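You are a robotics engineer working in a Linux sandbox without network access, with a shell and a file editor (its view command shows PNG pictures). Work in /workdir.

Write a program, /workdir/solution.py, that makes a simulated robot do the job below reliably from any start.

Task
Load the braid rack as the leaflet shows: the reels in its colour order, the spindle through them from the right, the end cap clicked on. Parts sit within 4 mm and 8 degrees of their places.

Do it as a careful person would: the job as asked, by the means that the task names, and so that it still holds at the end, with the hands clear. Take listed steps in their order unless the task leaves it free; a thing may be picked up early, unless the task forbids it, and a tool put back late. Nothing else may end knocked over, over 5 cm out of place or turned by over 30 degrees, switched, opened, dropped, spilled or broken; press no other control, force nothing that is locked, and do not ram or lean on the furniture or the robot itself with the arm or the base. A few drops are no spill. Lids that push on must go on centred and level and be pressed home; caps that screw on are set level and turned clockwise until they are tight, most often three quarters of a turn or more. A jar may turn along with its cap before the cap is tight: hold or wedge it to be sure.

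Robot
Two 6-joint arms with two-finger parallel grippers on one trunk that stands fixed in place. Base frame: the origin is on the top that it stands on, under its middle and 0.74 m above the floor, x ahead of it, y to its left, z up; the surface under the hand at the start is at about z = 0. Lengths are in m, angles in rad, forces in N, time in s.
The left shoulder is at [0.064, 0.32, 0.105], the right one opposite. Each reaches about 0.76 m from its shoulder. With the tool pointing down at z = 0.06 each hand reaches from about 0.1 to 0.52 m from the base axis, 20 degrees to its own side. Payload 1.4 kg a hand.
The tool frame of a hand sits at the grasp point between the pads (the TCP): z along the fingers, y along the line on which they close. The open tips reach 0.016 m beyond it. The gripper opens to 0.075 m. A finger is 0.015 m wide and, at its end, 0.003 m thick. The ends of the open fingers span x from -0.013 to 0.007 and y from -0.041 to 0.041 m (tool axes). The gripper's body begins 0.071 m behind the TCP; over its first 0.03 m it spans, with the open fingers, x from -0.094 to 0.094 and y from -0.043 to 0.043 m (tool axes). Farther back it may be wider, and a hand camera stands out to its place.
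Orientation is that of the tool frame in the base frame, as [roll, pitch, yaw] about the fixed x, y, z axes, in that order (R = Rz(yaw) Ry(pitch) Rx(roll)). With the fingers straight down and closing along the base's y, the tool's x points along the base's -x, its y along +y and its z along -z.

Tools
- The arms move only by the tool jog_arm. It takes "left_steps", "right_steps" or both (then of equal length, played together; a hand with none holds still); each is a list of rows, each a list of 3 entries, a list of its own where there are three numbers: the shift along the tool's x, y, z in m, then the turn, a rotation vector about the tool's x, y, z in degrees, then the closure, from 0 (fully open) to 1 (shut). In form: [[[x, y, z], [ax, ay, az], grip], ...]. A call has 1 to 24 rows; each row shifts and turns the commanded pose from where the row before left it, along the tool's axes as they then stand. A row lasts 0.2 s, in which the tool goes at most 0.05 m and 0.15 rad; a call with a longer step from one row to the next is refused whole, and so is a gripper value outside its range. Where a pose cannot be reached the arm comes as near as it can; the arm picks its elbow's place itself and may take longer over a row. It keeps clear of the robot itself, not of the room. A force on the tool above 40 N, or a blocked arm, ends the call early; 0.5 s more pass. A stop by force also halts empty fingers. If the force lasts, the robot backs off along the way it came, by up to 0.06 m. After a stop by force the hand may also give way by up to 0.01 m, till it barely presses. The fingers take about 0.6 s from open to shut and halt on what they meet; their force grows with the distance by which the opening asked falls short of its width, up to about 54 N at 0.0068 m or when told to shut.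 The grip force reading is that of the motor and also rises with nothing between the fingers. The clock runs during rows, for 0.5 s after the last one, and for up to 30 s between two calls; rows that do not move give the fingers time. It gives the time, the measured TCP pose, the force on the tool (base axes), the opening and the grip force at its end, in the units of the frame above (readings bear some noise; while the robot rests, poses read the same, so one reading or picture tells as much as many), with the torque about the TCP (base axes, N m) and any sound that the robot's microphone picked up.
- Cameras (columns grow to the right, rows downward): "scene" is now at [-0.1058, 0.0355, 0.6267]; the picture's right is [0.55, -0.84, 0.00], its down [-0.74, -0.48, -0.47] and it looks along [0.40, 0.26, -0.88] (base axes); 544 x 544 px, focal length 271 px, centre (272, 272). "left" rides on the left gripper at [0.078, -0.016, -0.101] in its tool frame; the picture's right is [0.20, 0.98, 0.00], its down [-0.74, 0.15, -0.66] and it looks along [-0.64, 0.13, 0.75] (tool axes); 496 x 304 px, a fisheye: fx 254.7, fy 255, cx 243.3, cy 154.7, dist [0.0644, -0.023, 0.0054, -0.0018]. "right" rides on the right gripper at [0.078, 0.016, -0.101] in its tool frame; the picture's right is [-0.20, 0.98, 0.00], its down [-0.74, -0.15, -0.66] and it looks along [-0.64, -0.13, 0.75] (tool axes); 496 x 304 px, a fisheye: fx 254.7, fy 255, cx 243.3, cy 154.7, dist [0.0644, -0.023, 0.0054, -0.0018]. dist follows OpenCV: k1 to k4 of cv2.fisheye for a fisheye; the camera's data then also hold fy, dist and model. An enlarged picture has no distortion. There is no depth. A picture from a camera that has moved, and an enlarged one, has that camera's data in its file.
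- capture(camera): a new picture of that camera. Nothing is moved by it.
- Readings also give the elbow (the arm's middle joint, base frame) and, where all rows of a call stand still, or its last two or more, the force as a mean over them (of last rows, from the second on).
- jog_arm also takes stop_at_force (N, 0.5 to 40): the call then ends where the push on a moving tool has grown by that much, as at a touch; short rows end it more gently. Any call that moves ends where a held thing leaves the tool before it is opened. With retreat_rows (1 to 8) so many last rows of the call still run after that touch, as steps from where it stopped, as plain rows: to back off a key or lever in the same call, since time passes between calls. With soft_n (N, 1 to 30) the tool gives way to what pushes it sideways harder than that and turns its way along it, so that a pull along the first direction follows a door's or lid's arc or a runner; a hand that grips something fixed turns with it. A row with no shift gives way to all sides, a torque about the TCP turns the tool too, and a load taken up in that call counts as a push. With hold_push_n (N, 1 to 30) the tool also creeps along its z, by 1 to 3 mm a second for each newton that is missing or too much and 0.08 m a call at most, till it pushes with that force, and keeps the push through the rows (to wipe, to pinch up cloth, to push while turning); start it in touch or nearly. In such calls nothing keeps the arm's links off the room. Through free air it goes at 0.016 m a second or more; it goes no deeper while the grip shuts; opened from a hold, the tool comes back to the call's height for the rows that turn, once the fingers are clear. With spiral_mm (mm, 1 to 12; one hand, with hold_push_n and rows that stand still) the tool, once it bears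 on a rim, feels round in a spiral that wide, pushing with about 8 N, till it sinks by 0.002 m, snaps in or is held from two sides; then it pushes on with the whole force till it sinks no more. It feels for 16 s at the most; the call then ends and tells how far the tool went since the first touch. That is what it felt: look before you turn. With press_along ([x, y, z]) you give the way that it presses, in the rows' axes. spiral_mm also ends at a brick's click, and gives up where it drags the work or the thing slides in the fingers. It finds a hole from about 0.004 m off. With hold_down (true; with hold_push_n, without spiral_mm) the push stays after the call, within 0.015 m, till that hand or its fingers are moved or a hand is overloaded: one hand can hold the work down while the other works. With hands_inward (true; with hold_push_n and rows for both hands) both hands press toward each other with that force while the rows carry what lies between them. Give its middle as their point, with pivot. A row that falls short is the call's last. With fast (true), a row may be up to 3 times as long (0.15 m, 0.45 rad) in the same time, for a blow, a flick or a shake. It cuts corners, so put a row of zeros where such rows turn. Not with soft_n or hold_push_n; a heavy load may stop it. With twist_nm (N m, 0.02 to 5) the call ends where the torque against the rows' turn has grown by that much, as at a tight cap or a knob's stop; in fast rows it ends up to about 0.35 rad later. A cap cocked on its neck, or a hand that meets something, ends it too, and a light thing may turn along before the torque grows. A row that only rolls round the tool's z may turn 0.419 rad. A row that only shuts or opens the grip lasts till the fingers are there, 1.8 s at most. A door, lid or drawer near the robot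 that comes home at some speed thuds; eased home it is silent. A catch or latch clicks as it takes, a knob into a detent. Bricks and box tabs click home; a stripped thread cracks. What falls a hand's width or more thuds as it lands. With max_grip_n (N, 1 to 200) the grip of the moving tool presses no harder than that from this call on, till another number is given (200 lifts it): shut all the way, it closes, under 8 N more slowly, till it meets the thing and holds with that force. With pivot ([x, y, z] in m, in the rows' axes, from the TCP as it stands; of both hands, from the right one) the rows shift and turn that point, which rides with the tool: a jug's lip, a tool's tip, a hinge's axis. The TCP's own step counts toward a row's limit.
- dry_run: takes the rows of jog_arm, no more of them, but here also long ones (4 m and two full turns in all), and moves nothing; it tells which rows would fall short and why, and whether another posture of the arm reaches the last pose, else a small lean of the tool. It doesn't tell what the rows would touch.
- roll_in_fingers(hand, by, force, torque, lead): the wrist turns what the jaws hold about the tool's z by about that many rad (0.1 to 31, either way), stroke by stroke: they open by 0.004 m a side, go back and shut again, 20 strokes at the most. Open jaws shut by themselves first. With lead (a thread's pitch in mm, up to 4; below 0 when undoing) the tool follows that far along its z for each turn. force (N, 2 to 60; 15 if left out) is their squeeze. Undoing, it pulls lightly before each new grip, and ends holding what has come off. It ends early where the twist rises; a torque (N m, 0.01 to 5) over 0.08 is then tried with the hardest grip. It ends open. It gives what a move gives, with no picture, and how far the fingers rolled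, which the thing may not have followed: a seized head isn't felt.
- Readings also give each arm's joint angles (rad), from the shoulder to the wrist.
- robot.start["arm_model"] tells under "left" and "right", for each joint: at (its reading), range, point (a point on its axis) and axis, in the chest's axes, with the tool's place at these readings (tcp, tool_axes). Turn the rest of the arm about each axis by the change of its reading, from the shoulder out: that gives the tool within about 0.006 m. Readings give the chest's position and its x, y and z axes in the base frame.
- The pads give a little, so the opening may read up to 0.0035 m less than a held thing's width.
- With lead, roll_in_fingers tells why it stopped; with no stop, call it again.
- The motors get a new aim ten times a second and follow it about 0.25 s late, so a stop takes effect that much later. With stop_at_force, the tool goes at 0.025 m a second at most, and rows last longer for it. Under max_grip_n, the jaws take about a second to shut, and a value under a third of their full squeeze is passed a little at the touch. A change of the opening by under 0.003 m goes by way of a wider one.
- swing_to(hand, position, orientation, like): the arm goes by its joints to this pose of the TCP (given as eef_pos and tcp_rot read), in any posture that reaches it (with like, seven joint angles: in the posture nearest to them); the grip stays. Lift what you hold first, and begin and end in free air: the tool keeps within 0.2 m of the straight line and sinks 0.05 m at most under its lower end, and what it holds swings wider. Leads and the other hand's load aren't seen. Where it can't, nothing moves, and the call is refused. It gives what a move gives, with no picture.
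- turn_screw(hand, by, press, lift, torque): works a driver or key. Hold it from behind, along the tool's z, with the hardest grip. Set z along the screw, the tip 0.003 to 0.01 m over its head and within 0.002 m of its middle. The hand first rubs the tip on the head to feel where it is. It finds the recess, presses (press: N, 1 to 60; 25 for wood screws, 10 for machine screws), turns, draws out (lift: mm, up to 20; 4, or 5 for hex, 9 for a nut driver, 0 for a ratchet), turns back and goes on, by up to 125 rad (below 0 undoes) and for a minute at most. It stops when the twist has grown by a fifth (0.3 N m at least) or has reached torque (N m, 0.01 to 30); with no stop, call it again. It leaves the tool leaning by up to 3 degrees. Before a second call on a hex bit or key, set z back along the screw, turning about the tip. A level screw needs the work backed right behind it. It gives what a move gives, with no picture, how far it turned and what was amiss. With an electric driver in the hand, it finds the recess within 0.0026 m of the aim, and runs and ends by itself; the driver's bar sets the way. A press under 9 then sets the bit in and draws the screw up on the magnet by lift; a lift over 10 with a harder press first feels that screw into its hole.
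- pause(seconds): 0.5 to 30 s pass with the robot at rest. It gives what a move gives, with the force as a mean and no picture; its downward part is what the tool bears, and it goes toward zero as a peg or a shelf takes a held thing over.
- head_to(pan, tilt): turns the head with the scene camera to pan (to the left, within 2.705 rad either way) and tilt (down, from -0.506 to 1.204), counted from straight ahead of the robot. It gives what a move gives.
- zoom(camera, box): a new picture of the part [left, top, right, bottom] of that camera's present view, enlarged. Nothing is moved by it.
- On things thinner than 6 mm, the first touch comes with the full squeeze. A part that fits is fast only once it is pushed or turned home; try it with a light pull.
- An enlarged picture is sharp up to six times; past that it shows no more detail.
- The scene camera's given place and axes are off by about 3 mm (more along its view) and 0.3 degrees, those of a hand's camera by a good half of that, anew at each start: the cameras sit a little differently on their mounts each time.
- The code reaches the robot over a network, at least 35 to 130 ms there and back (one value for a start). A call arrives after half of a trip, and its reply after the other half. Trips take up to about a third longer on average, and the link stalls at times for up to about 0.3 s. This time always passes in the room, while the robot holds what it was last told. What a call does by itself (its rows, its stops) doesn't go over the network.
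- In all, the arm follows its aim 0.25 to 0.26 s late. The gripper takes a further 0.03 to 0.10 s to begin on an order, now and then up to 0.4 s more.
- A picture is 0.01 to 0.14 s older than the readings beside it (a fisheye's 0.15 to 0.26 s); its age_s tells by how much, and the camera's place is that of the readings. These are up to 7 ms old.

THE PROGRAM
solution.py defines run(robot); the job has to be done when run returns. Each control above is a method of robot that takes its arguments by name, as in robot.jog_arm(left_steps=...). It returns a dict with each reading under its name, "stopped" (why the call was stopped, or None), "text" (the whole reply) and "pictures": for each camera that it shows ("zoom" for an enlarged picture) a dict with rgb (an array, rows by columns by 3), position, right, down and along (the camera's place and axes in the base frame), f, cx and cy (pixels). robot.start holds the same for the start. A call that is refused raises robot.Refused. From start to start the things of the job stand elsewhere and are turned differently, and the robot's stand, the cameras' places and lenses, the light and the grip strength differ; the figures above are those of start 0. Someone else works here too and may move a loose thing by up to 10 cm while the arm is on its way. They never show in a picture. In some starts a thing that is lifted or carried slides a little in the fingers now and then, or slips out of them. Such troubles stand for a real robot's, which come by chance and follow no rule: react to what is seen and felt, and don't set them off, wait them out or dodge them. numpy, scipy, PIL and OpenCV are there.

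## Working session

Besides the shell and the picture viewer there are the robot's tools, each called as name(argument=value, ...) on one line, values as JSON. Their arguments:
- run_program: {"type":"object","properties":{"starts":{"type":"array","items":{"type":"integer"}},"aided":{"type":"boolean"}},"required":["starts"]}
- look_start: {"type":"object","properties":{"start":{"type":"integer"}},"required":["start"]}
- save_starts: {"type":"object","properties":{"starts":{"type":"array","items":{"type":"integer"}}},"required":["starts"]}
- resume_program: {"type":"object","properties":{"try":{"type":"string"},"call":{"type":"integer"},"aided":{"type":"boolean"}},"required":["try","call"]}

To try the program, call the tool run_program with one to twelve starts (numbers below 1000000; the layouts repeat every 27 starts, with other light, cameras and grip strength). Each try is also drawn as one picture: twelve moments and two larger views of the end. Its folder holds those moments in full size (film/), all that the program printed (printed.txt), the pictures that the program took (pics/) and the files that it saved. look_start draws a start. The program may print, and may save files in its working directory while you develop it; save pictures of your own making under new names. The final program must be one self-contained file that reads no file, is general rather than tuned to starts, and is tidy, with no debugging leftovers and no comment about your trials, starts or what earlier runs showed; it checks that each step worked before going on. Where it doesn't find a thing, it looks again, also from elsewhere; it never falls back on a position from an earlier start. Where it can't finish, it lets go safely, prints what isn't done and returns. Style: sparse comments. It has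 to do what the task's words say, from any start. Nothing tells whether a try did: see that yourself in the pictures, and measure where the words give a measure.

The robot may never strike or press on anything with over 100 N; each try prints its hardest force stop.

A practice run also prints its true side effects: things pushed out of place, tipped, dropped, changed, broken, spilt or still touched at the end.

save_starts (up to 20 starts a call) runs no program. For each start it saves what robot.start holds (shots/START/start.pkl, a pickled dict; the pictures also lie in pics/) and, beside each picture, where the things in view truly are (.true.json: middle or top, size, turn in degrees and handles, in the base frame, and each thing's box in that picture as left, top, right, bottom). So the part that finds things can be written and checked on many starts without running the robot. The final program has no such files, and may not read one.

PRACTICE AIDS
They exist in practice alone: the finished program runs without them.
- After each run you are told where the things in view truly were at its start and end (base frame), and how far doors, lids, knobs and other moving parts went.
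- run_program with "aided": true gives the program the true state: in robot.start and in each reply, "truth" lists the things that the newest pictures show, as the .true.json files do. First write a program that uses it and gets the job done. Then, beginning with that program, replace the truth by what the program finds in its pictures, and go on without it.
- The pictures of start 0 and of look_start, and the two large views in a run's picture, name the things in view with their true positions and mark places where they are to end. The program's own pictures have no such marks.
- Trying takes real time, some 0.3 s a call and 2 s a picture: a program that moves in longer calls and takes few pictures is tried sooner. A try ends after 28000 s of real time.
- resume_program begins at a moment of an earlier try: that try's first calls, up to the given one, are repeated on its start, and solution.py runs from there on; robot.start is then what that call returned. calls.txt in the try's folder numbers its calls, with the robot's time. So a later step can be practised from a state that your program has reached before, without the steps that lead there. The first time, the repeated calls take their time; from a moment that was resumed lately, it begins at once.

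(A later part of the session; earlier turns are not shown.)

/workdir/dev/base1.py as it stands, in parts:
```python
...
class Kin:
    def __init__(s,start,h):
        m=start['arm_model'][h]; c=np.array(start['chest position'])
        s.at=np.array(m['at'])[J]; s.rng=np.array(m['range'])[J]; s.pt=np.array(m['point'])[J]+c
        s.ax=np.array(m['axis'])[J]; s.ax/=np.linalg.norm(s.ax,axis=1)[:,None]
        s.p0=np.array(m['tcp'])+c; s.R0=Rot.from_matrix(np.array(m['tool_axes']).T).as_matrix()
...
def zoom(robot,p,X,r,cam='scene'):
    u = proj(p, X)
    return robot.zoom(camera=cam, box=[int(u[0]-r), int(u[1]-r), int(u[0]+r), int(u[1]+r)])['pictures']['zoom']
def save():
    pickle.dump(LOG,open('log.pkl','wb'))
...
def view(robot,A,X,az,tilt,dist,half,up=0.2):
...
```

View /workdir/m.png

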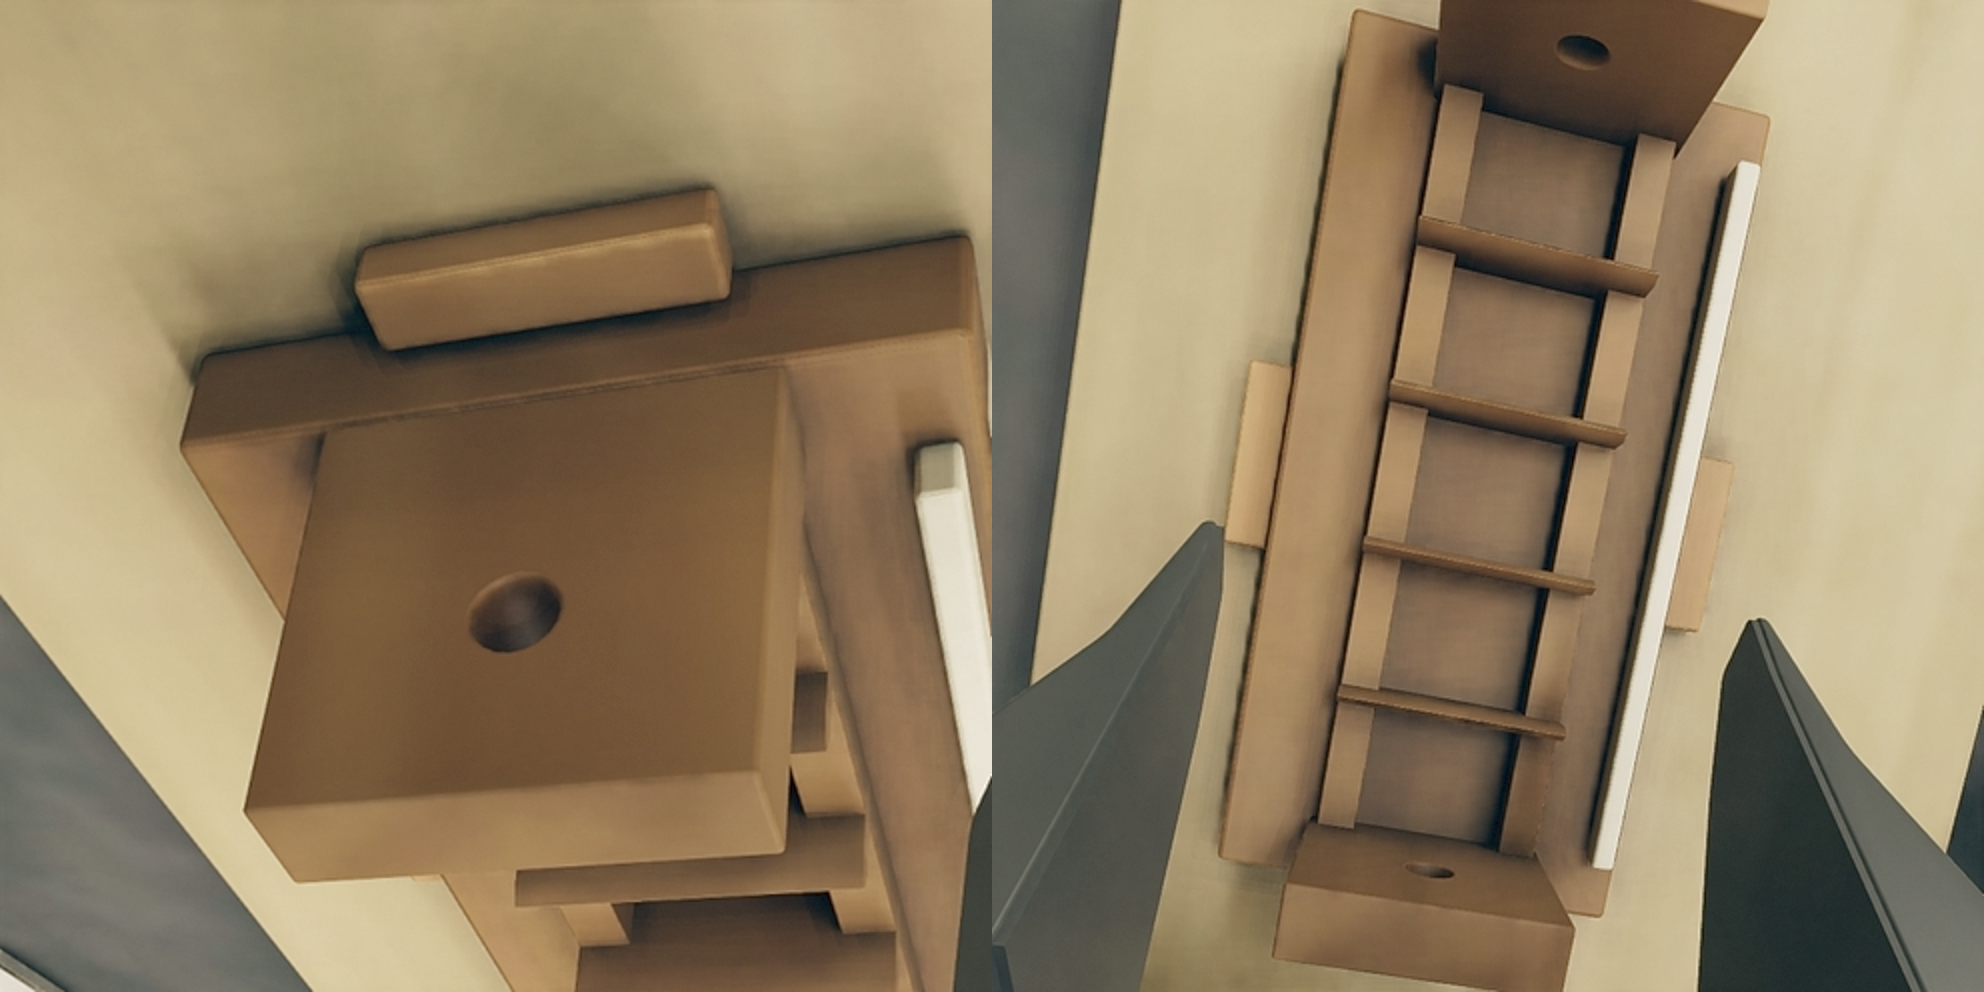

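```bash
cd /workdir; cat > dev/p1_geom.py <<'E'
"""Loads the braid rack: reels in the leaflet's order, spindle from the right, end cap from the left."""
import itertools

import cv2
import numpy as np
from scipy import ndimage
from scipy.spatial import ConvexHull
from scipy.spatial.transform import Rotation

MM = 0.001
DEG = np.pi / 180
EX, EY, EZ = np.eye(3)


# ---------------------------------------------------------------- frames

def unit(v):
    return v / (np.linalg.norm(v, axis=-1, keepdims=True) + 1e-12)


def rot(v):
    return cv2.Rodrigues(np.asarray(v, float))[0]


def rotvec(R):
    return Rotation.from_matrix(R).as_rotvec()


def frame(p=(0, 0, 0), R=None):
    T = np.eye(4)
    T[:3, 3] = p
    if R is not None:
        T[:3, :3] = R
    return T


def inv(T):
    return frame(-T[:3, :3].T @ T[:3, 3], T[:3, :3].T)


def apply(T, P):
    return np.asarray(P) @ T[:3, :3].T + T[:3, 3]


def shifted(T, d):
    return frame(T[:3, 3] + d, T[:3, :3])


def nudged(T, x):
    """T moved by a shift and a rotation vector given in its own axes."""
    return T @ frame(x[:3], rot(x[3:]))


def offset(A, B):
    D = inv(A) @ B
    return np.r_[D[:3, 3], rotvec(D[:3, :3])]


def axis_frame(p, axis, up=EZ):
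    """Frame with y along the axis and z as near to up as can be."""
    y = unit(np.asarray(axis, float))
    x = np.cross(y, up)
    x = unit(x if np.linalg.norm(x) > 0.05 else np.cross(y, EY))
    return frame(p, np.c_[x, y, np.cross(x, y)])


def weights(*sigmas):
    return np.diag(1 / np.square(np.hstack(sigmas)))


# ---------------------------------------------------------------- shapes

class Shape:
    """Edges to look for and convex solids that hide them; lengths are given in mm."""

    def __init__(self):
        self.creases = np.zeros((0, 13))
        self.barrels = []
        self.solids = []

    def solid(self, corners):
        planes = ConvexHull(np.asarray(corners, float) * MM).equations
        self.solids.append(np.unique(planes.round(6), axis=0))

    def crease(self, P, tangent, n1, n2, radius=0.0):
        parts = [np.broadcast_to(a, P.shape) for a in (P * MM, tangent, n1, n2)]
        self.creases = np.r_[self.creases, np.c_[(*parts, np.full(len(P), radius * MM))]]

    def line(self, a, b, n1, n2, radius=0.0, count=None):
        a, b = np.array(a, float), np.array(b, float)
        n = count or max(1, round(np.linalg.norm(b - a) / 4))
        s = (np.arange(n)[:, None] + 0.5) / n
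        self.crease(a + s * (b - a), unit(b - a), unit(np.array(n1, float)), unit(np.array(n2, float)), radius)

    def box(self, xs, ys, zs, radius=0.0, upright=True):
        """A box that stands on something: its top and upright edges."""
        self.solid(list(itertools.product(xs, ys, zs)))
        x0, x1, y0, y1 = min(xs) + radius, max(xs) - radius, min(ys) + radius, max(ys) - radius
        top = zs[1] - radius
        for x, n in ((x0, -EX), (x1, EX)):
            self.line((x, y0, top), (x, y1, top), n, EZ, radius)
        for y, n in ((y0, -EY), (y1, EY)):
            self.line((x0, y, top), (x1, y, top), n, EZ, radius)
            for x, m in ((x0, -EX), (x1, EX)) if upright else ():
                self.line((x, y, zs[0] + 2), (x, y, top), n, m, radius)

    def ring(self, y, r, n1, n2, count=32, centre=(0, 0, 0)):
        """A circle about y; n1 and n2 are the (radial, axial) normals of the faces that meet in it."""
        a = (np.arange(count) + 0.5) * 2 * np.pi / count
        out = np.c_[np.cos(a), 0 * a, np.sin(a)]
        self.crease(out * r + EY * y + centre, np.cross(out, EY),
                    unit(out * n1[0] + EY * n1[1]), unit(out * n2[0] + EY * n2[1]))

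    def barrel(self, ys, rs, count=0):
        """A cylinder or cone about y, with so many points on each of its two outlines."""
        a = np.arange(16) * np.pi / 8
        self.solid([(r * np.cos(t), y, r * np.sin(t)) for y, r in zip(ys, rs) for t in a])
        if count:
            s = (np.arange(count) + 0.5) / count
            self.barrels.append((np.interp(s, (0, 1), ys) * MM, np.interp(s, (0, 1), rs) * MM,
                                 (rs[1] - rs[0]) / (ys[1] - ys[0])))

    def edges(self, eye):
        """Points and tangents of the edges that face an eye, and which of them face it at all."""
        P, tangent, n1, n2, radius = np.split(self.creases, (3, 6, 9, 12), axis=1)
        sight = unit(eye - P)
        f1, f2 = (n1 * sight).sum(1), (n2 * sight).sum(1)
        side = unit(np.cross(tangent, sight))
        side *= np.sign((side * (n1 + n2)).sum(1))[:, None]
        P = P + radius * np.where((f1 * f2 < 0)[:, None], side, unit(n1 + n2))
        points, tangents, facing = [P], [tangent], [np.maximum(f1, f2) > 0.03]
        far = np.hypot(eye[0], eye[2]) + 1e-9
        for y, r, slope in self.barrels:
            c = (r + slope * (eye[1] - y)) / far
            for sign in (-1, 1):
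                a = np.arctan2(eye[2], eye[0]) + sign * np.arccos(np.clip(c, -1, 1))
                out = np.c_[np.cos(a), 0 * a, np.sin(a)]
                points.append(out * r[:, None] + EY * y[:, None])
                tangents.append(unit(EY + slope * out))
                facing.append(np.abs(c) < 0.98)
        return np.vstack(points), np.vstack(tangents), np.hstack(facing)

    def hides(self, eye, P, margin=-0.3 * MM):
        """Which points lie behind the solids, these being grown by the margin."""
        hidden = np.zeros(len(P), bool)
        for planes in self.solids:
            a = planes[:, :3] @ eye + planes[:, 3] - margin
            b = (P - eye) @ planes[:, :3].T
            t = -a / np.where(np.abs(b) < 1e-12, 1e-12, b)
            enter = np.where(b < 0, t, 0).max(1).clip(0)
            leave = np.where(b >= 0, t, 1).min(1).clip(None, 1)
            hidden |= enter < leave
        return hidden
E
cat > dev/p2_vision.py <<'E'


# ---------------------------------------------------------------- fitting shapes to pictures

class View:
    """A picture without distortion, its camera's pose and the things that stand in the way."""

    def __init__(self, picture):
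        self.f, self.centre = picture['f'], np.array([picture['cx'], picture['cy']]) - 0.5
        axes = np.c_[picture['right'], picture['down'], picture['along']]
        self.pose = frame(picture['position'], Rotation.from_matrix(axes).as_matrix())
        self.rgb = np.asarray(picture['rgb'])
        self.size = len(self.rgb)
        self.smooth = cv2.GaussianBlur(self.rgb.astype(np.float32), (0, 0), 0.7)
        self.screens = []
        self._maps = None

    def pixel(self, X):
        C = apply(inv(self.pose), X)
        return self.centre + self.f * C[..., :2] / np.maximum(C[..., 2:], 1e-3)

    def ray(self, uv):
        d = (np.asarray(uv, float) - self.centre) / self.f
        return unit(np.concatenate([d, np.ones_like(d[..., :1])], -1) @ self.pose[:3, :3].T)

    def on_level(self, uv, z):
        d = self.ray(uv)
        return self.pose[:3, 3] + d * (z - self.pose[2, 3]) / d[..., 2:]

    def sample(self, uv, image=None):
        uv = uv.astype(np.float32)
        return cv2.remap(self.smooth if image is None else image, uv[..., 0], uv[..., 1], cv2.INTER_LINEAR,
                         borderMode=cv2.BORDER_REPLICATE)

    def outline(self, shape, T, border=4):
        """The shape's edge points that show: their places in its frame, pixels, normals and numbers."""
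        eye = apply(inv(T), self.pose[:3, 3])
        P, tangent, seen = shape.edges(eye)
        X = apply(T, P)
        uv = self.pixel(X)
        along = self.pixel(apply(T, P + tangent * 1e-4)) - uv
        depth = (X - self.pose[:3, 3]) @ self.pose[:3, 2]
        seen &= (uv.min(1) > border) & (uv.max(1) < self.size - 1 - border) & (depth > 0.02)
        seen &= np.linalg.norm(along, axis=1) * depth > 0.15e-4 * self.f
        k = np.flatnonzero(seen)
        k = k[~shape.hides(eye, P[k])]
        for other, pose, margin in self.screens:
            if other is not shape or np.abs(offset(pose, T)[:3]).max() > 12 * MM:
                back = inv(pose)
                k = k[~other.hides(apply(back, self.pose[:3, 3]), apply(back, X[k]), margin)]
        return P[k], uv[k], unit(along[k]) @ [[0, 1], [-1, 0]], k

    def nearest_edges(self, uv, normal, reach):
        """For each point, the distance along its normal to the likeliest edge, and that edge's strength."""
        steps = np.arange(-int(reach) - 3, int(reach) + 4)
        line = uv[:, None] + steps[:, None] * normal[:, None]
        side = (normal @ [[0, 1], [-1, 0]])[:, None]
        profile = sum(self.sample(line + s * side) for s in (-3, -1.5, 0, 1.5, 3)) / 5
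        level = ndimage.uniform_filter1d(profile.mean(2), 7, axis=1)[:, 1:-1]
        g = contrast(profile[:, 2:] - profile[:, :-2], level)
        left, mid, right = g[:, :-2], g[:, 1:-1], g[:, 2:]
        at = steps[2:-2] + 0.5 * (right - left) / np.maximum(2 * mid - left - right, 1e-6)
        strength = mid ** 2 / (mid ** 2 + 0.07 ** 2)
        merit = np.where((mid >= left) & (mid > right), strength * np.sqrt(mid) * np.exp(-(at / reach) ** 2), 0)
        best = (np.arange(len(uv)), merit.argmax(1))
        found = merit[best] > 0
        return np.where(found, at[best], 0), np.where(found, strength[best], 0)

    def edge_maps(self):
        """Blurred edge strength at half size, for eight directions."""
        if self._maps is None:
            half = cv2.resize(self.smooth, None, fx=0.5, fy=0.5, interpolation=cv2.INTER_AREA)
            gx, gy = (cv2.Sobel(half, cv2.CV_32F, *d) / 4 for d in ((1, 0), (0, 1)))
            level = cv2.blur(half.mean(2), (5, 5))
            g = np.array([contrast(gx * np.cos(a) + gy * np.sin(a), level) for a in np.arange(8) * np.pi / 8])
            top = g.max(0)
            g = top ** 2 / (top ** 2 + 0.15 ** 2) * (g / (top + 1e-6)) ** 6
            self._maps = [cv2.GaussianBlur(m, (0, 0), 1.2) - 0.7 * cv2.GaussianBlur(m, (0, 0), 6) for m in g]
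        return self._maps

    def best_shifts(self, uv, normal, reach, count):
        """The shifts in pixels that lay an outline best on the picture's edges, with their merit."""
        r = int(reach / 2) + 1
        maps = [np.pad(m, r + 1) for m in self.edge_maps()]
        bins = np.round(np.arctan2(normal[:, 1], normal[:, 0]) * 8 / np.pi).astype(int) % 8
        total = np.zeros((2 * r + 1, 2 * r + 1))
        for (u, v), b in zip(np.round((uv - 0.5) / 2).astype(int) + 1, bins):
            total += maps[b][v:v + 2 * r + 1, u:u + 2 * r + 1]
        peaks = np.argwhere(total == ndimage.maximum_filter(total, 5))
        peaks = sorted(peaks, key=lambda p: -total[tuple(p)])[:count]
        return [(total[tuple(p)] / np.sqrt(len(uv) + 20), 2.0 * (p[::-1] - r)) for p in peaks]


def contrast(step, level):
    grey = step.mean(-1, keepdims=True)
    return np.sqrt(grey[..., 0] ** 2 + 2 * np.square(step - grey).sum(-1)) / (level + 40)


class Fit:
    def __init__(self, pose, info, support, points):
        self.pose, self.info, self.support, self.points = pose, info, support, points

    @property
    def share(self):
        return self.support / max(self.points, 1)


def edge_equations(view, shape, T, reach):
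    P, uv, normal, _ = view.outline(shape, T)
    if len(P) == 0:
        return np.zeros((0, 6)), np.zeros(0), np.zeros(0)
    gap, strength = view.nearest_edges(uv, normal, reach)
    M = inv(view.pose) @ T
    C = apply(M, P)
    g = np.c_[normal, -(normal * C[:, :2]).sum(1) / C[:, 2]] * view.f / C[:, 2:] @ M[:3, :3]
    return np.c_[g, np.cross(P, g)], gap, strength


def refine(shape, views, T, prior, prior_info, reaches=(8, 6, 4, 3, 2.5, 2.5)):
    """Moves a pose till the shape's edges lie on those of the pictures."""
    for reach in reaches:
        J, gap, strength = (np.concatenate(a) for a in zip(*(edge_equations(v, shape, T, reach) for v in views)))
        pull, x, spread = offset(T, prior), np.zeros(6), max(0.3 * reach, 0.7)
        for _ in range(4):
            w = strength / (1 + ((gap - J @ x) / spread) ** 2) ** 2 / (2 * spread) ** 2
            info = J.T @ (J * w[:, None])
            x = np.linalg.solve(info + prior_info, J.T @ (w * gap) + prior_info @ pull)
        T = nudged(T, x)
    support = (strength * np.exp(-0.5 * ((gap - J @ x) / 1.0) ** 2)).sum()
    return Fit(T, info, support, len(gap))


def search(shape, view, guesses, prior_info, reach, keep=4):
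    """The best fit near any of the guessed poses, each tried at all shifts up to the reach in pixels."""
    trials = []
    for guess in guesses:
        _, uv, normal, _ = view.outline(shape, guess)
        if len(uv) >= 12:
            middle = uv.mean(0)
            for merit, shift in view.best_shifts(uv, normal, reach, keep):
                far = np.linalg.norm(guess[:3, 3] - view.pose[:3, 3])
                trials.append((merit, shifted(guess, (view.ray(middle + shift) - view.ray(middle)) * far)))
    trials.sort(key=lambda t: -t[0])
    fits = [refine(shape, [view], T, T, prior_info) for _, T in trials[:keep]]
    return max(fits, key=lambda f: f.support * f.share, default=Fit(guesses[0], np.zeros((6, 6)), 0, 0))
E
cat > dev/util.py <<'E'
import json,pickle,glob,sys,os
from PIL import Image
for _f in ('p1_geom','p2_vision'): exec(open(f'/workdir/dev/{_f}.py').read())
np.set_printoptions(precision=2,suppress=True,linewidth=180)
def loadpic(f):
    f=f.replace('.png','');c=json.load(open(f+'.json'));c={k:np.array(v) if isinstance(v,list) else v for k,v in c.items()}
    c['rgb']=np.array(Image.open(f+'.png').convert('RGB'));return c
def draw(view,items,scale=2,gamma=0.8):
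    im=cv2.resize((255*(view.rgb/255.)**gamma).astype(np.uint8),None,fx=scale,fy=scale,interpolation=cv2.INTER_CUBIC)
    for shape,T in items:
        P,uv,n,_=view.outline(shape,T)
        if not len(P): continue
        gap,st=view.nearest_edges(uv,n,2.5)
        for u,m,g,s in zip(uv,n,gap,st):
            t=np.array([-m[1],m[0]])*1.5;a=((u-t+.5)*scale-.5)*16;b=((u+t+.5)*scale-.5)*16
            cv2.line(im,tuple(a.astype(int).tolist()),tuple(b.astype(int).tolist()),(0,255,255) if abs(g)<1 and s>.3 else (255,0,255),1,cv2.LINE_AA,4)
    return im
def mont(ims,cols,f='/workdir/m.png'):
    h=max(i.shape[0] for i in ims);w=max(i.shape[1] for i in ims);M=np.zeros((h*((len(ims)+cols-1)//cols),w*cols,3),np.uint8)
    for k,i in enumerate(ims): M[h*(k//cols):h*(k//cols)+i.shape[0],w*(k%cols):w*(k%cols)+i.shape[1]]=i
    Image.fromarray(M).save(f)
def sx(x): return np.r_[x[:3]/MM,x[3:]/DEG]
E
cat > dev/geo_rack.py <<'E'
exec(open('/workdir/dev/util.py').read())
D=dict(bz=12,wx=26,wi=77,hz=41,hr=4.8,sx0=-41,sx1=-36,sy=77,sz=17,dx=23,dp=31,dz=25,dw=1.5,dz0=23,rx0=14,rx1=22,rz=18,cl=20,c0=0.5,c1=8.5,cz=6,wo=90,bx=45,wz=68)
def rack(d,R=0.8):
    s=Shape();g=lambda k:d[k]
    s.box((-d['bx'],d['bx']),(-90,90),(0,d['bz']),R)
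    s.box((d['sx0'],d['sx1']),(-d['sy'],d['sy']),(d['bz'],d['sz']),0.5,False)
    for k in(-1,1):
        s.box((-d['wx'],d['wx']),(k*d['wi'],k*d['wo']),(d['bz'],d['wz']),R)
        s.ring(k*d['wo'],d['hr'],(0,k),(0,k),16,(0,0,d['hz']));s.ring(k*d['wi'],d['hr'],(0,-k),(0,-k),16,(0,0,d['hz']))
        s.box((k*d['rx0'],k*d['rx1']),(-d['wi'],d['wi']),(d['bz'],d['rz']),0,False)
        s.box((k*(45+d['c0']),k*(45+d['c1'])),(-d['cl'],d['cl']),(0,d['cz']),R,False)
        s.box((-d['cl'],d['cl']),(k*(90+d['c0']),k*(90+d['c1'])),(0,d['cz']),R,False)
    for i in(-1.5,-.5,.5,1.5):
        y=i*d['dp'];s.solid([(x,y+a,z) for x in(-d['dx'],d['dx']) for a,z in((-d['dw'],12),(d['dw'],12),(-d['dw'],d['dz0']),(d['dw'],d['dz0']),(0,d['dz']))])
        s.line((-d['dx'],y,d['dz']),(d['dx'],y,d['dz']),(0,1,1),(0,-1,1),count=11)
    return s
fs=sorted(glob.glob('/workdir/runs/006_start0/pics/*zoom.png'))
V=[View(loadpic(f)) for f in fs]
idx=[6,7,8,9,10,11,12,13,14,21,22]
T0=frame((.259,.25,.012))
S=rack(D);Ts={}
import time
for i in idx:
    t=time.time();v=V[i]
    gs=[frame(T0[:3,3],rot(v.pose[:3,2]*a*DEG)) for a in(-4,-2,0,2,4)]
    f=search(S,v,gs,weights([.01]*3,[4*DEG]*3),0.12*v.f)
    f=refine(S,[v],f.pose,f.pose,weights([.01]*3,[4*DEG]*3))
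    Ts[i]=f.pose;print(i,sx(offset(T0,f.pose)),round(f.share,2),f.points,round(time.time()-t,2))
pickle.dump(Ts,open('/workdir/dev/rackT.pkl','wb'))
mont([draw(V[i],[(S,Ts[i])],1) for i in idx],4)
E
python3 dev/geo_rack.py
```

```text
6 [-4.86  2.73 -1.24  0.02  1.8  -1.14] 0.46 587 0.41
7 [-2.32  3.76 -2.73  1.4   3.23 -1.39] 0.44 575 0.38
8 [ 2.18 -9.3  -1.02 -2.98 -1.27 -0.69] 0.43 533 0.48
9 [-5.86  1.24 -0.03  0.03  2.58 -1.63] 0.43 554 0.57
10 [-2.82  3.54  9.01  1.4   2.64 -1.45] 0.39 218 0.36
11 [-8.17 -2.31 -1.16 -0.48 -2.25 -1.75] 0.45 544 0.42
12 [-5.01  2.89 -0.34  1.33  0.04 -0.91] 0.52 586 0.43
13 [-8.66  0.31  3.71  0.54  0.8  -1.17] 0.41 582 0.52
14 [-2.62 -4.73  2.97  0.36 -1.05  0.12] 0.28 236 0.41
21 [-0.4  -2.07  0.46 -0.74  0.98 -0.88] 0.36 322 0.39
22 [-1.69 -7.94  6.17 -0.35  1.04 -0.79] 0.42 506 0.39
```

View /workdir/m.png

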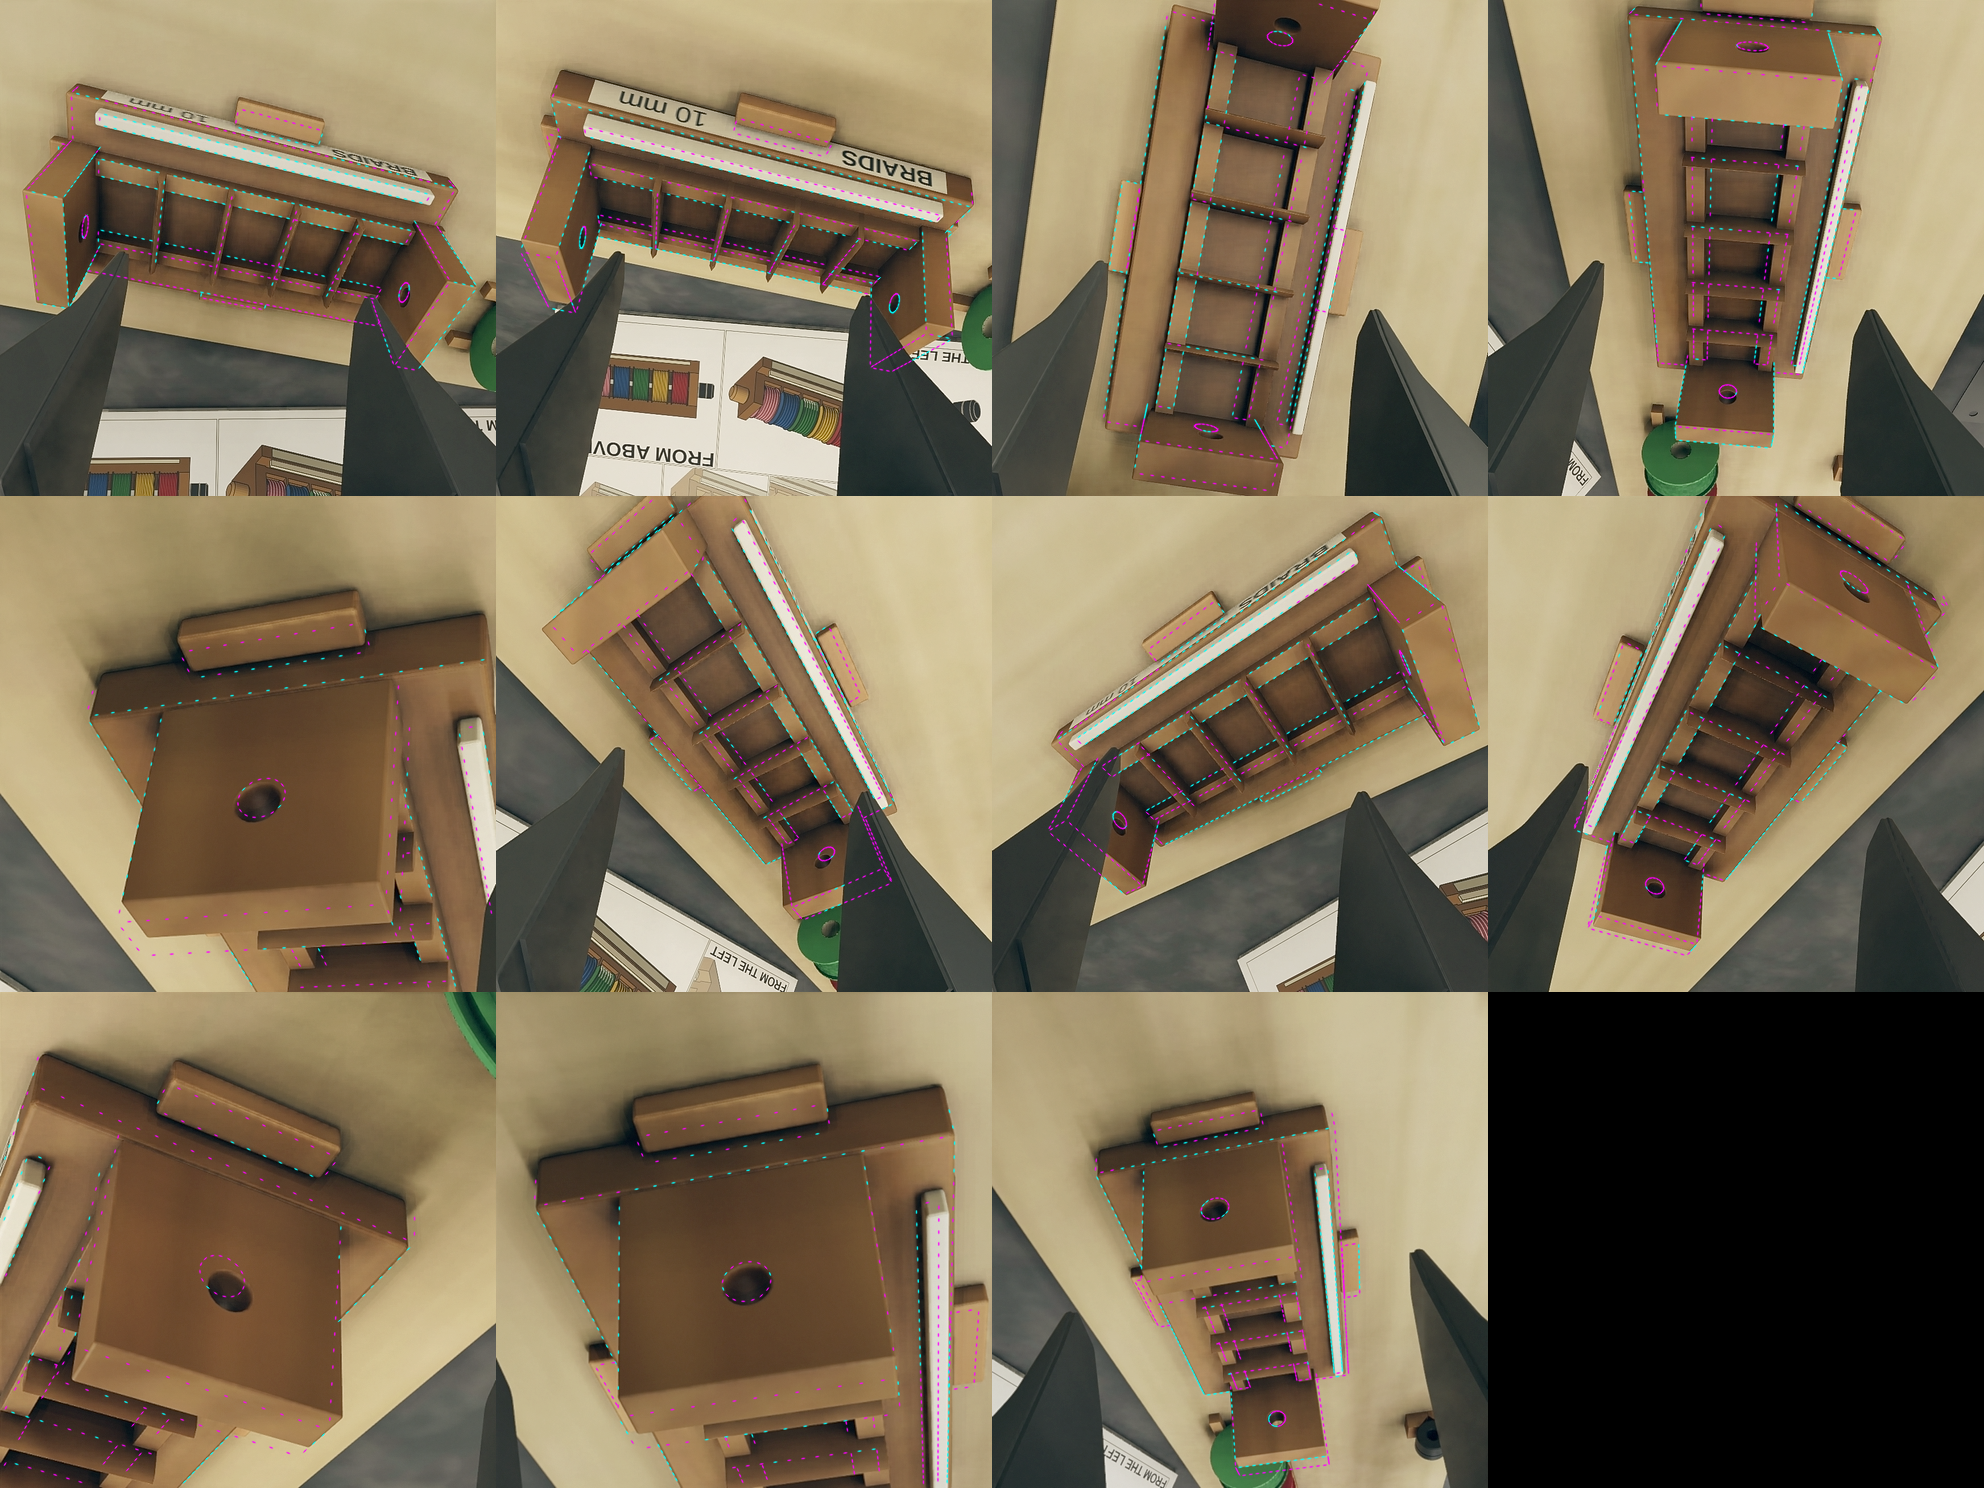

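```bash
cd /workdir; cat >> dev/util.py <<'E'
def bundle(build,D,free,views,Ts,reaches,prior=None,sig=3.0,pose_info=None):
    D=dict(D);D0=dict(D);Ts=list(Ts);n=len(free);m=len(views)
    for reach in reaches:
        S=build(D);Sd=[build({**D,k:D[k]+0.01}) for k in free]
        rows=[];gaps=[];sts=[]
        for j,(v,T) in enumerate(zip(views,Ts)):
            J,gap,st=edge_equations(v,S,T,reach);P,uv,nm,k=v.outline(S,T);eye=apply(inv(T),v.pose[:3,3])
            A=np.zeros((len(P),n+6*m));A[:,n+6*j:n+6*j+6]=J
            for a,s in enumerate(Sd):
                Q=s.edges(eye)[0]
                if len(Q)==len(S.edges(eye)[0]): A[:,a]=((Q[k]-P)*J[:,:3]).sum(1)/0.01
            rows.append(A);gaps.append(gap);sts.append(st)
        A=np.vstack(rows);gap=np.hstack(gaps);st=np.hstack(sts);x=np.zeros(n+6*m);sp=max(.3*reach,.7)
        H0=np.diag(np.r_[[1/sig**2]*n,np.tile([1e4]*3+[200]*3 if pose_info is None else pose_info,m)])
        for _ in range(5):
            w=st/(1+((gap-A@x)/sp)**2)**2/sp**2;H=A.T@(A*w[:,None])+H0;x=np.linalg.solve(H,A.T@(w*gap))
        for a,k in enumerate(free):D[k]+=x[a]
        Ts=[nudged(T,x[n+6*j:n+6*j+6]) for j,T in enumerate(Ts)]
    sd=np.sqrt(np.diag(np.linalg.inv(H)))
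    print(' '.join(f'{k}={D[k]:.2f}({sd[a]:.2f})' for a,k in enumerate(free)))
    return D,Ts
E
cat > dev/pts.py <<'E'
exec(open('/workdir/dev/util.py').read())
from scipy.optimize import least_squares
D=dict(bz=12,wx=26,wi=77,hz=41,sx0=-41,sx1=-36,sy=77,sz=17,cl=20,c0=0.5,c1=8.5,cz=6,wo=90,wz=68)
A={'057':[('45,-90,bz',181,444),('45,-90,0',203,354),('-45,-90,bz',975,330),('-45,-90,0',968,236),('wx,-wo,bz',326,432),('-wx,-wo,bz',789,368),('wx,-wo,wz',245,810),('-wx,-wo,wz',757,768),('wx,-wi,wz',295,882),('-wx,-wi,wz',786,852),('0,-wo,hz',516,612),('cl,-90-c1,cz',356,290),('-cl,-90-c1,cz',712,225),('cl,-90-c0,cz',385,349),('-cl,-90-c0,cz',730,297),('sx1,-sy,sz',916,491),('sx0,-sy,sz',962,488),('sx1,-sy,bz',918,447),('cl,-90-c1,0',364,246),('-cl,-90-c1,0',714,187)],
'047':[(a,u-992,v) for a,u,v in [('45,-90,bz',1354,10),('-45,-90,bz',1769,115),('45,90,bz',1221,857),('-45,90,bz',1602,916),('wx,wi,wz',1285,885),('-wx,wi,wz',1574,928),('wx,wo,wz',1274,958),('wx,wi,bz',1313,818),('-wx,wi,bz',1535,852),('0,wi,hz',1430,870),('0,-wi,hz',1583,52),('sx1,-sy,sz',1740,162),('sx0,-sy,sz',1759,165),('sx1,sy,sz',1592,867),('sx0,sy,sz',1612,869),('45+c1,-cl,cz',1250,362),('45+c1,cl,cz',1227,543),('-45-c1,-cl,cz',1733,462),('-45-c1,cl,cz',1699,631)]]}
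V={k:View(loadpic(f'/workdir/runs/006_start0/pics/{k}_zoom')) for k in A}
ks=list(D);T0=frame((.259,.25,.012))
def res(x):
    d=dict(zip(ks,x));o=[]
    for j,k in enumerate(A):
        T=nudged(T0,x[len(ks)+6*j:][:6]*[MM,MM,MM,DEG,DEG,DEG])
        for e,u,v in A[k]: o+=list(V[k].pixel(apply(T,np.array(eval(e,{},d))*MM))+.5-np.array([u,v])/2)
    return np.array(o)
r=least_squares(res,np.r_[list(D.values()),np.zeros(12)]);print(dict(zip(ks,r.x.round(1).tolist())),r.x[-12:],r.fun)
E
python3 dev/pts.py
```

```text
{'bz': 15.4, 'wx': 25.9, 'wi': 76.4, 'hz': 45.9, 'sx0': -42.6, 'sx1': -38.0, 'sy': 76.0, 'sz': 22.8, 'cl': 19.9, 'c0': 1.9, 'c1': 11.1, 'cz': 6.3, 'wo': 89.5, 'wz': 67.9} [ 0.15  9.77  3.18  2.98  2.34 -1.64 -0.86 -8.41  5.04 -2.12  1.67 -0.46] [-1.96  2.02  0.14  0.52 -1.86  2.31  1.4  -1.3   2.12 -1.2  -1.61 -1.6  -0.78  0.11  1.37  0.95 -1.12 -0.26 -0.64 -1.28  0.6   0.54  0.37 -1.76  0.2   1.21 -0.07  0.36 -0.1
 -0.28  0.44  0.89 -0.28 -0.27 -0.18 -2.2   0.81  0.95  1.13  0.24 -1.12 -0.51  1.41  0.33 -0.65  0.69  0.77  0.74  0.17  0.16  0.67  0.7  -0.21 -0.69  0.25 -1.93  0.52 -1.06
 -0.2   0.53 -1.28  0.96 -0.99 -0.09  0.18  1.04  0.25 -0.83  0.15 -0.24  0.54 -0.48 -1.47 -0.72  1.25  0.63  0.16  0.41]
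```

```bash
cd /workdir; python3 - <<'E'
s=open('dev/geo_rack.py').read()
s=s[:s.index('pickle.dump')].replace("D=dict(bz=12,wx=26,wi=77,hz=41,hr=4.8,sx0=-41,sx1=-36,sy=77,sz=17,dx=23,dp=31,dz=25,dw=1.5,dz0=23,rx0=14,rx1=22,rz=18,cl=20,c0=0.5,c1=8.5,cz=6,wo=90,bx=45,wz=68)",
"D=dict(bz=15,wx=26,wi=76.5,hz=45,hr=4.8,sx0=-42.5,sx1=-38,sy=76,sz=22,dx=23,dp=31,dz=30,dw=1.2,dz0=27,rx0=14,rx1=22,rz=22,cl=20,c0=1.5,c1=10.5,cz=6,wo=90,bx=45,wz=68)")
s=s.replace("print(i,sx","#print(i,sx")
s+='''
free=[k for k in D if k not in('wo','dw','dz0')]
vs=[V[i] for i in idx];Tl=[Ts[i] for i in idx]
for rep in range(3):
    D,Tl=bundle(rack,D,free,vs,Tl,(10,10,8,8,6,6,4,4,3,3,2.5))
    S=rack(D)
    for j,v in enumerate(vs):
        gs=[nudged(Tl[j],np.r_[0,0,0,a*DEG,b*DEG,0]) for a in(-2,0,2) for b in(-2,0,2)]
        f=search(S,v,gs,weights([.01]*3,[4*DEG]*3),20,6);Tl[j]=f.pose
        if rep==2:print(idx[j],sx(offset(T0,f.pose)),round(f.share,2),f.points)
pickle.dump((D,dict(zip(idx,Tl))),open('/workdir/dev/rackT.pkl','wb'))
mont([draw(vs[j],[(S,Tl[j])],2) for j in (1,2,4,10)],2)
'''
open('dev/geo_rack.py','w').write(s)
E
python3 dev/geo_rack.py
```

```text
bz=13.34(1.06) wx=25.92(0.03) wi=75.82(0.03) hz=45.14(1.06) hr=4.45(0.04) sx0=-42.63(0.03) sx1=-37.49(0.03) sy=76.04(0.10) sz=22.44(1.06) dx=23.00(3.00) dp=31.14(0.03) dz=33.63(1.06) rx0=15.96(0.02) rx1=23.97(0.02) rz=22.36(1.06) cl=19.98(0.06) c0=0.50(0.05) c1=11.11(0.04) cz=4.94(1.06) bx=45.50(0.03) wz=66.40(1.06)
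bz=13.42(1.06) wx=25.96(0.02) wi=75.82(0.03) hz=45.07(1.06) hr=4.53(0.03) sx0=-42.64(0.03) sx1=-37.50(0.03) sy=76.05(0.10) sz=22.46(1.06) dx=23.00(3.00) dp=31.14(0.03) dz=33.59(1.06) rx0=15.96(0.02) rx1=23.99(0.02) rz=22.37(1.06) cl=20.07(0.05) c0=0.54(0.05) c1=11.11(0.04) cz=5.04(1.06) bx=45.49(0.03) wz=66.40(1.06)
bz=13.49(1.06) wx=25.96(0.02) wi=75.81(0.03) hz=45.08(1.06) hr=4.53(0.03) sx0=-42.63(0.03) sx1=-37.50(0.03) sy=76.06(0.10) sz=22.45(1.06) dx=23.00(3.00) dp=31.15(0.03) dz=33.54(1.06) rx0=15.96(0.02) rx1=23.98(0.02) rz=22.40(1.06) cl=20.10(0.05) c0=0.57(0.05) c1=11.09(0.04) cz=5.09(1.06) bx=45.47(0.03) wz=66.40(1.06)
6 [-6.24  1.92  1.27 -0.01  2.47 -1.17] 0.76 592
7 [-3.94  3.4  -4.32  1.24  2.07 -1.55] 0.77 579
8 [ 2.94 -7.48 -1.77 -1.77 -7.22 -0.49] 0.45 516
9 [-5.85  1.31  0.96  0.65  2.64 -1.63] 0.76 559
10 [-0.69  7.84  3.45  1.67  2.57 -1.35] 0.72 238
11 [-9.26 -2.07  0.66 -0.32  2.98 -1.73] 0.76 575
12 [-6.46  2.5   1.17  0.17  2.62 -1.37] 0.75 587
13 [-7.76 -2.95 -0.18 -0.63  2.49 -1.68] 0.75 583
14 [-3.9  -7.59  3.94 -1.46  1.6  -1.04] 0.75 242
21 [-0.97 -1.83 -0.65  0.13  0.91 -0.52] 0.75 328
22 [-0.24 -3.1  -0.3   0.23  0.82 -0.65] 0.8 505
```

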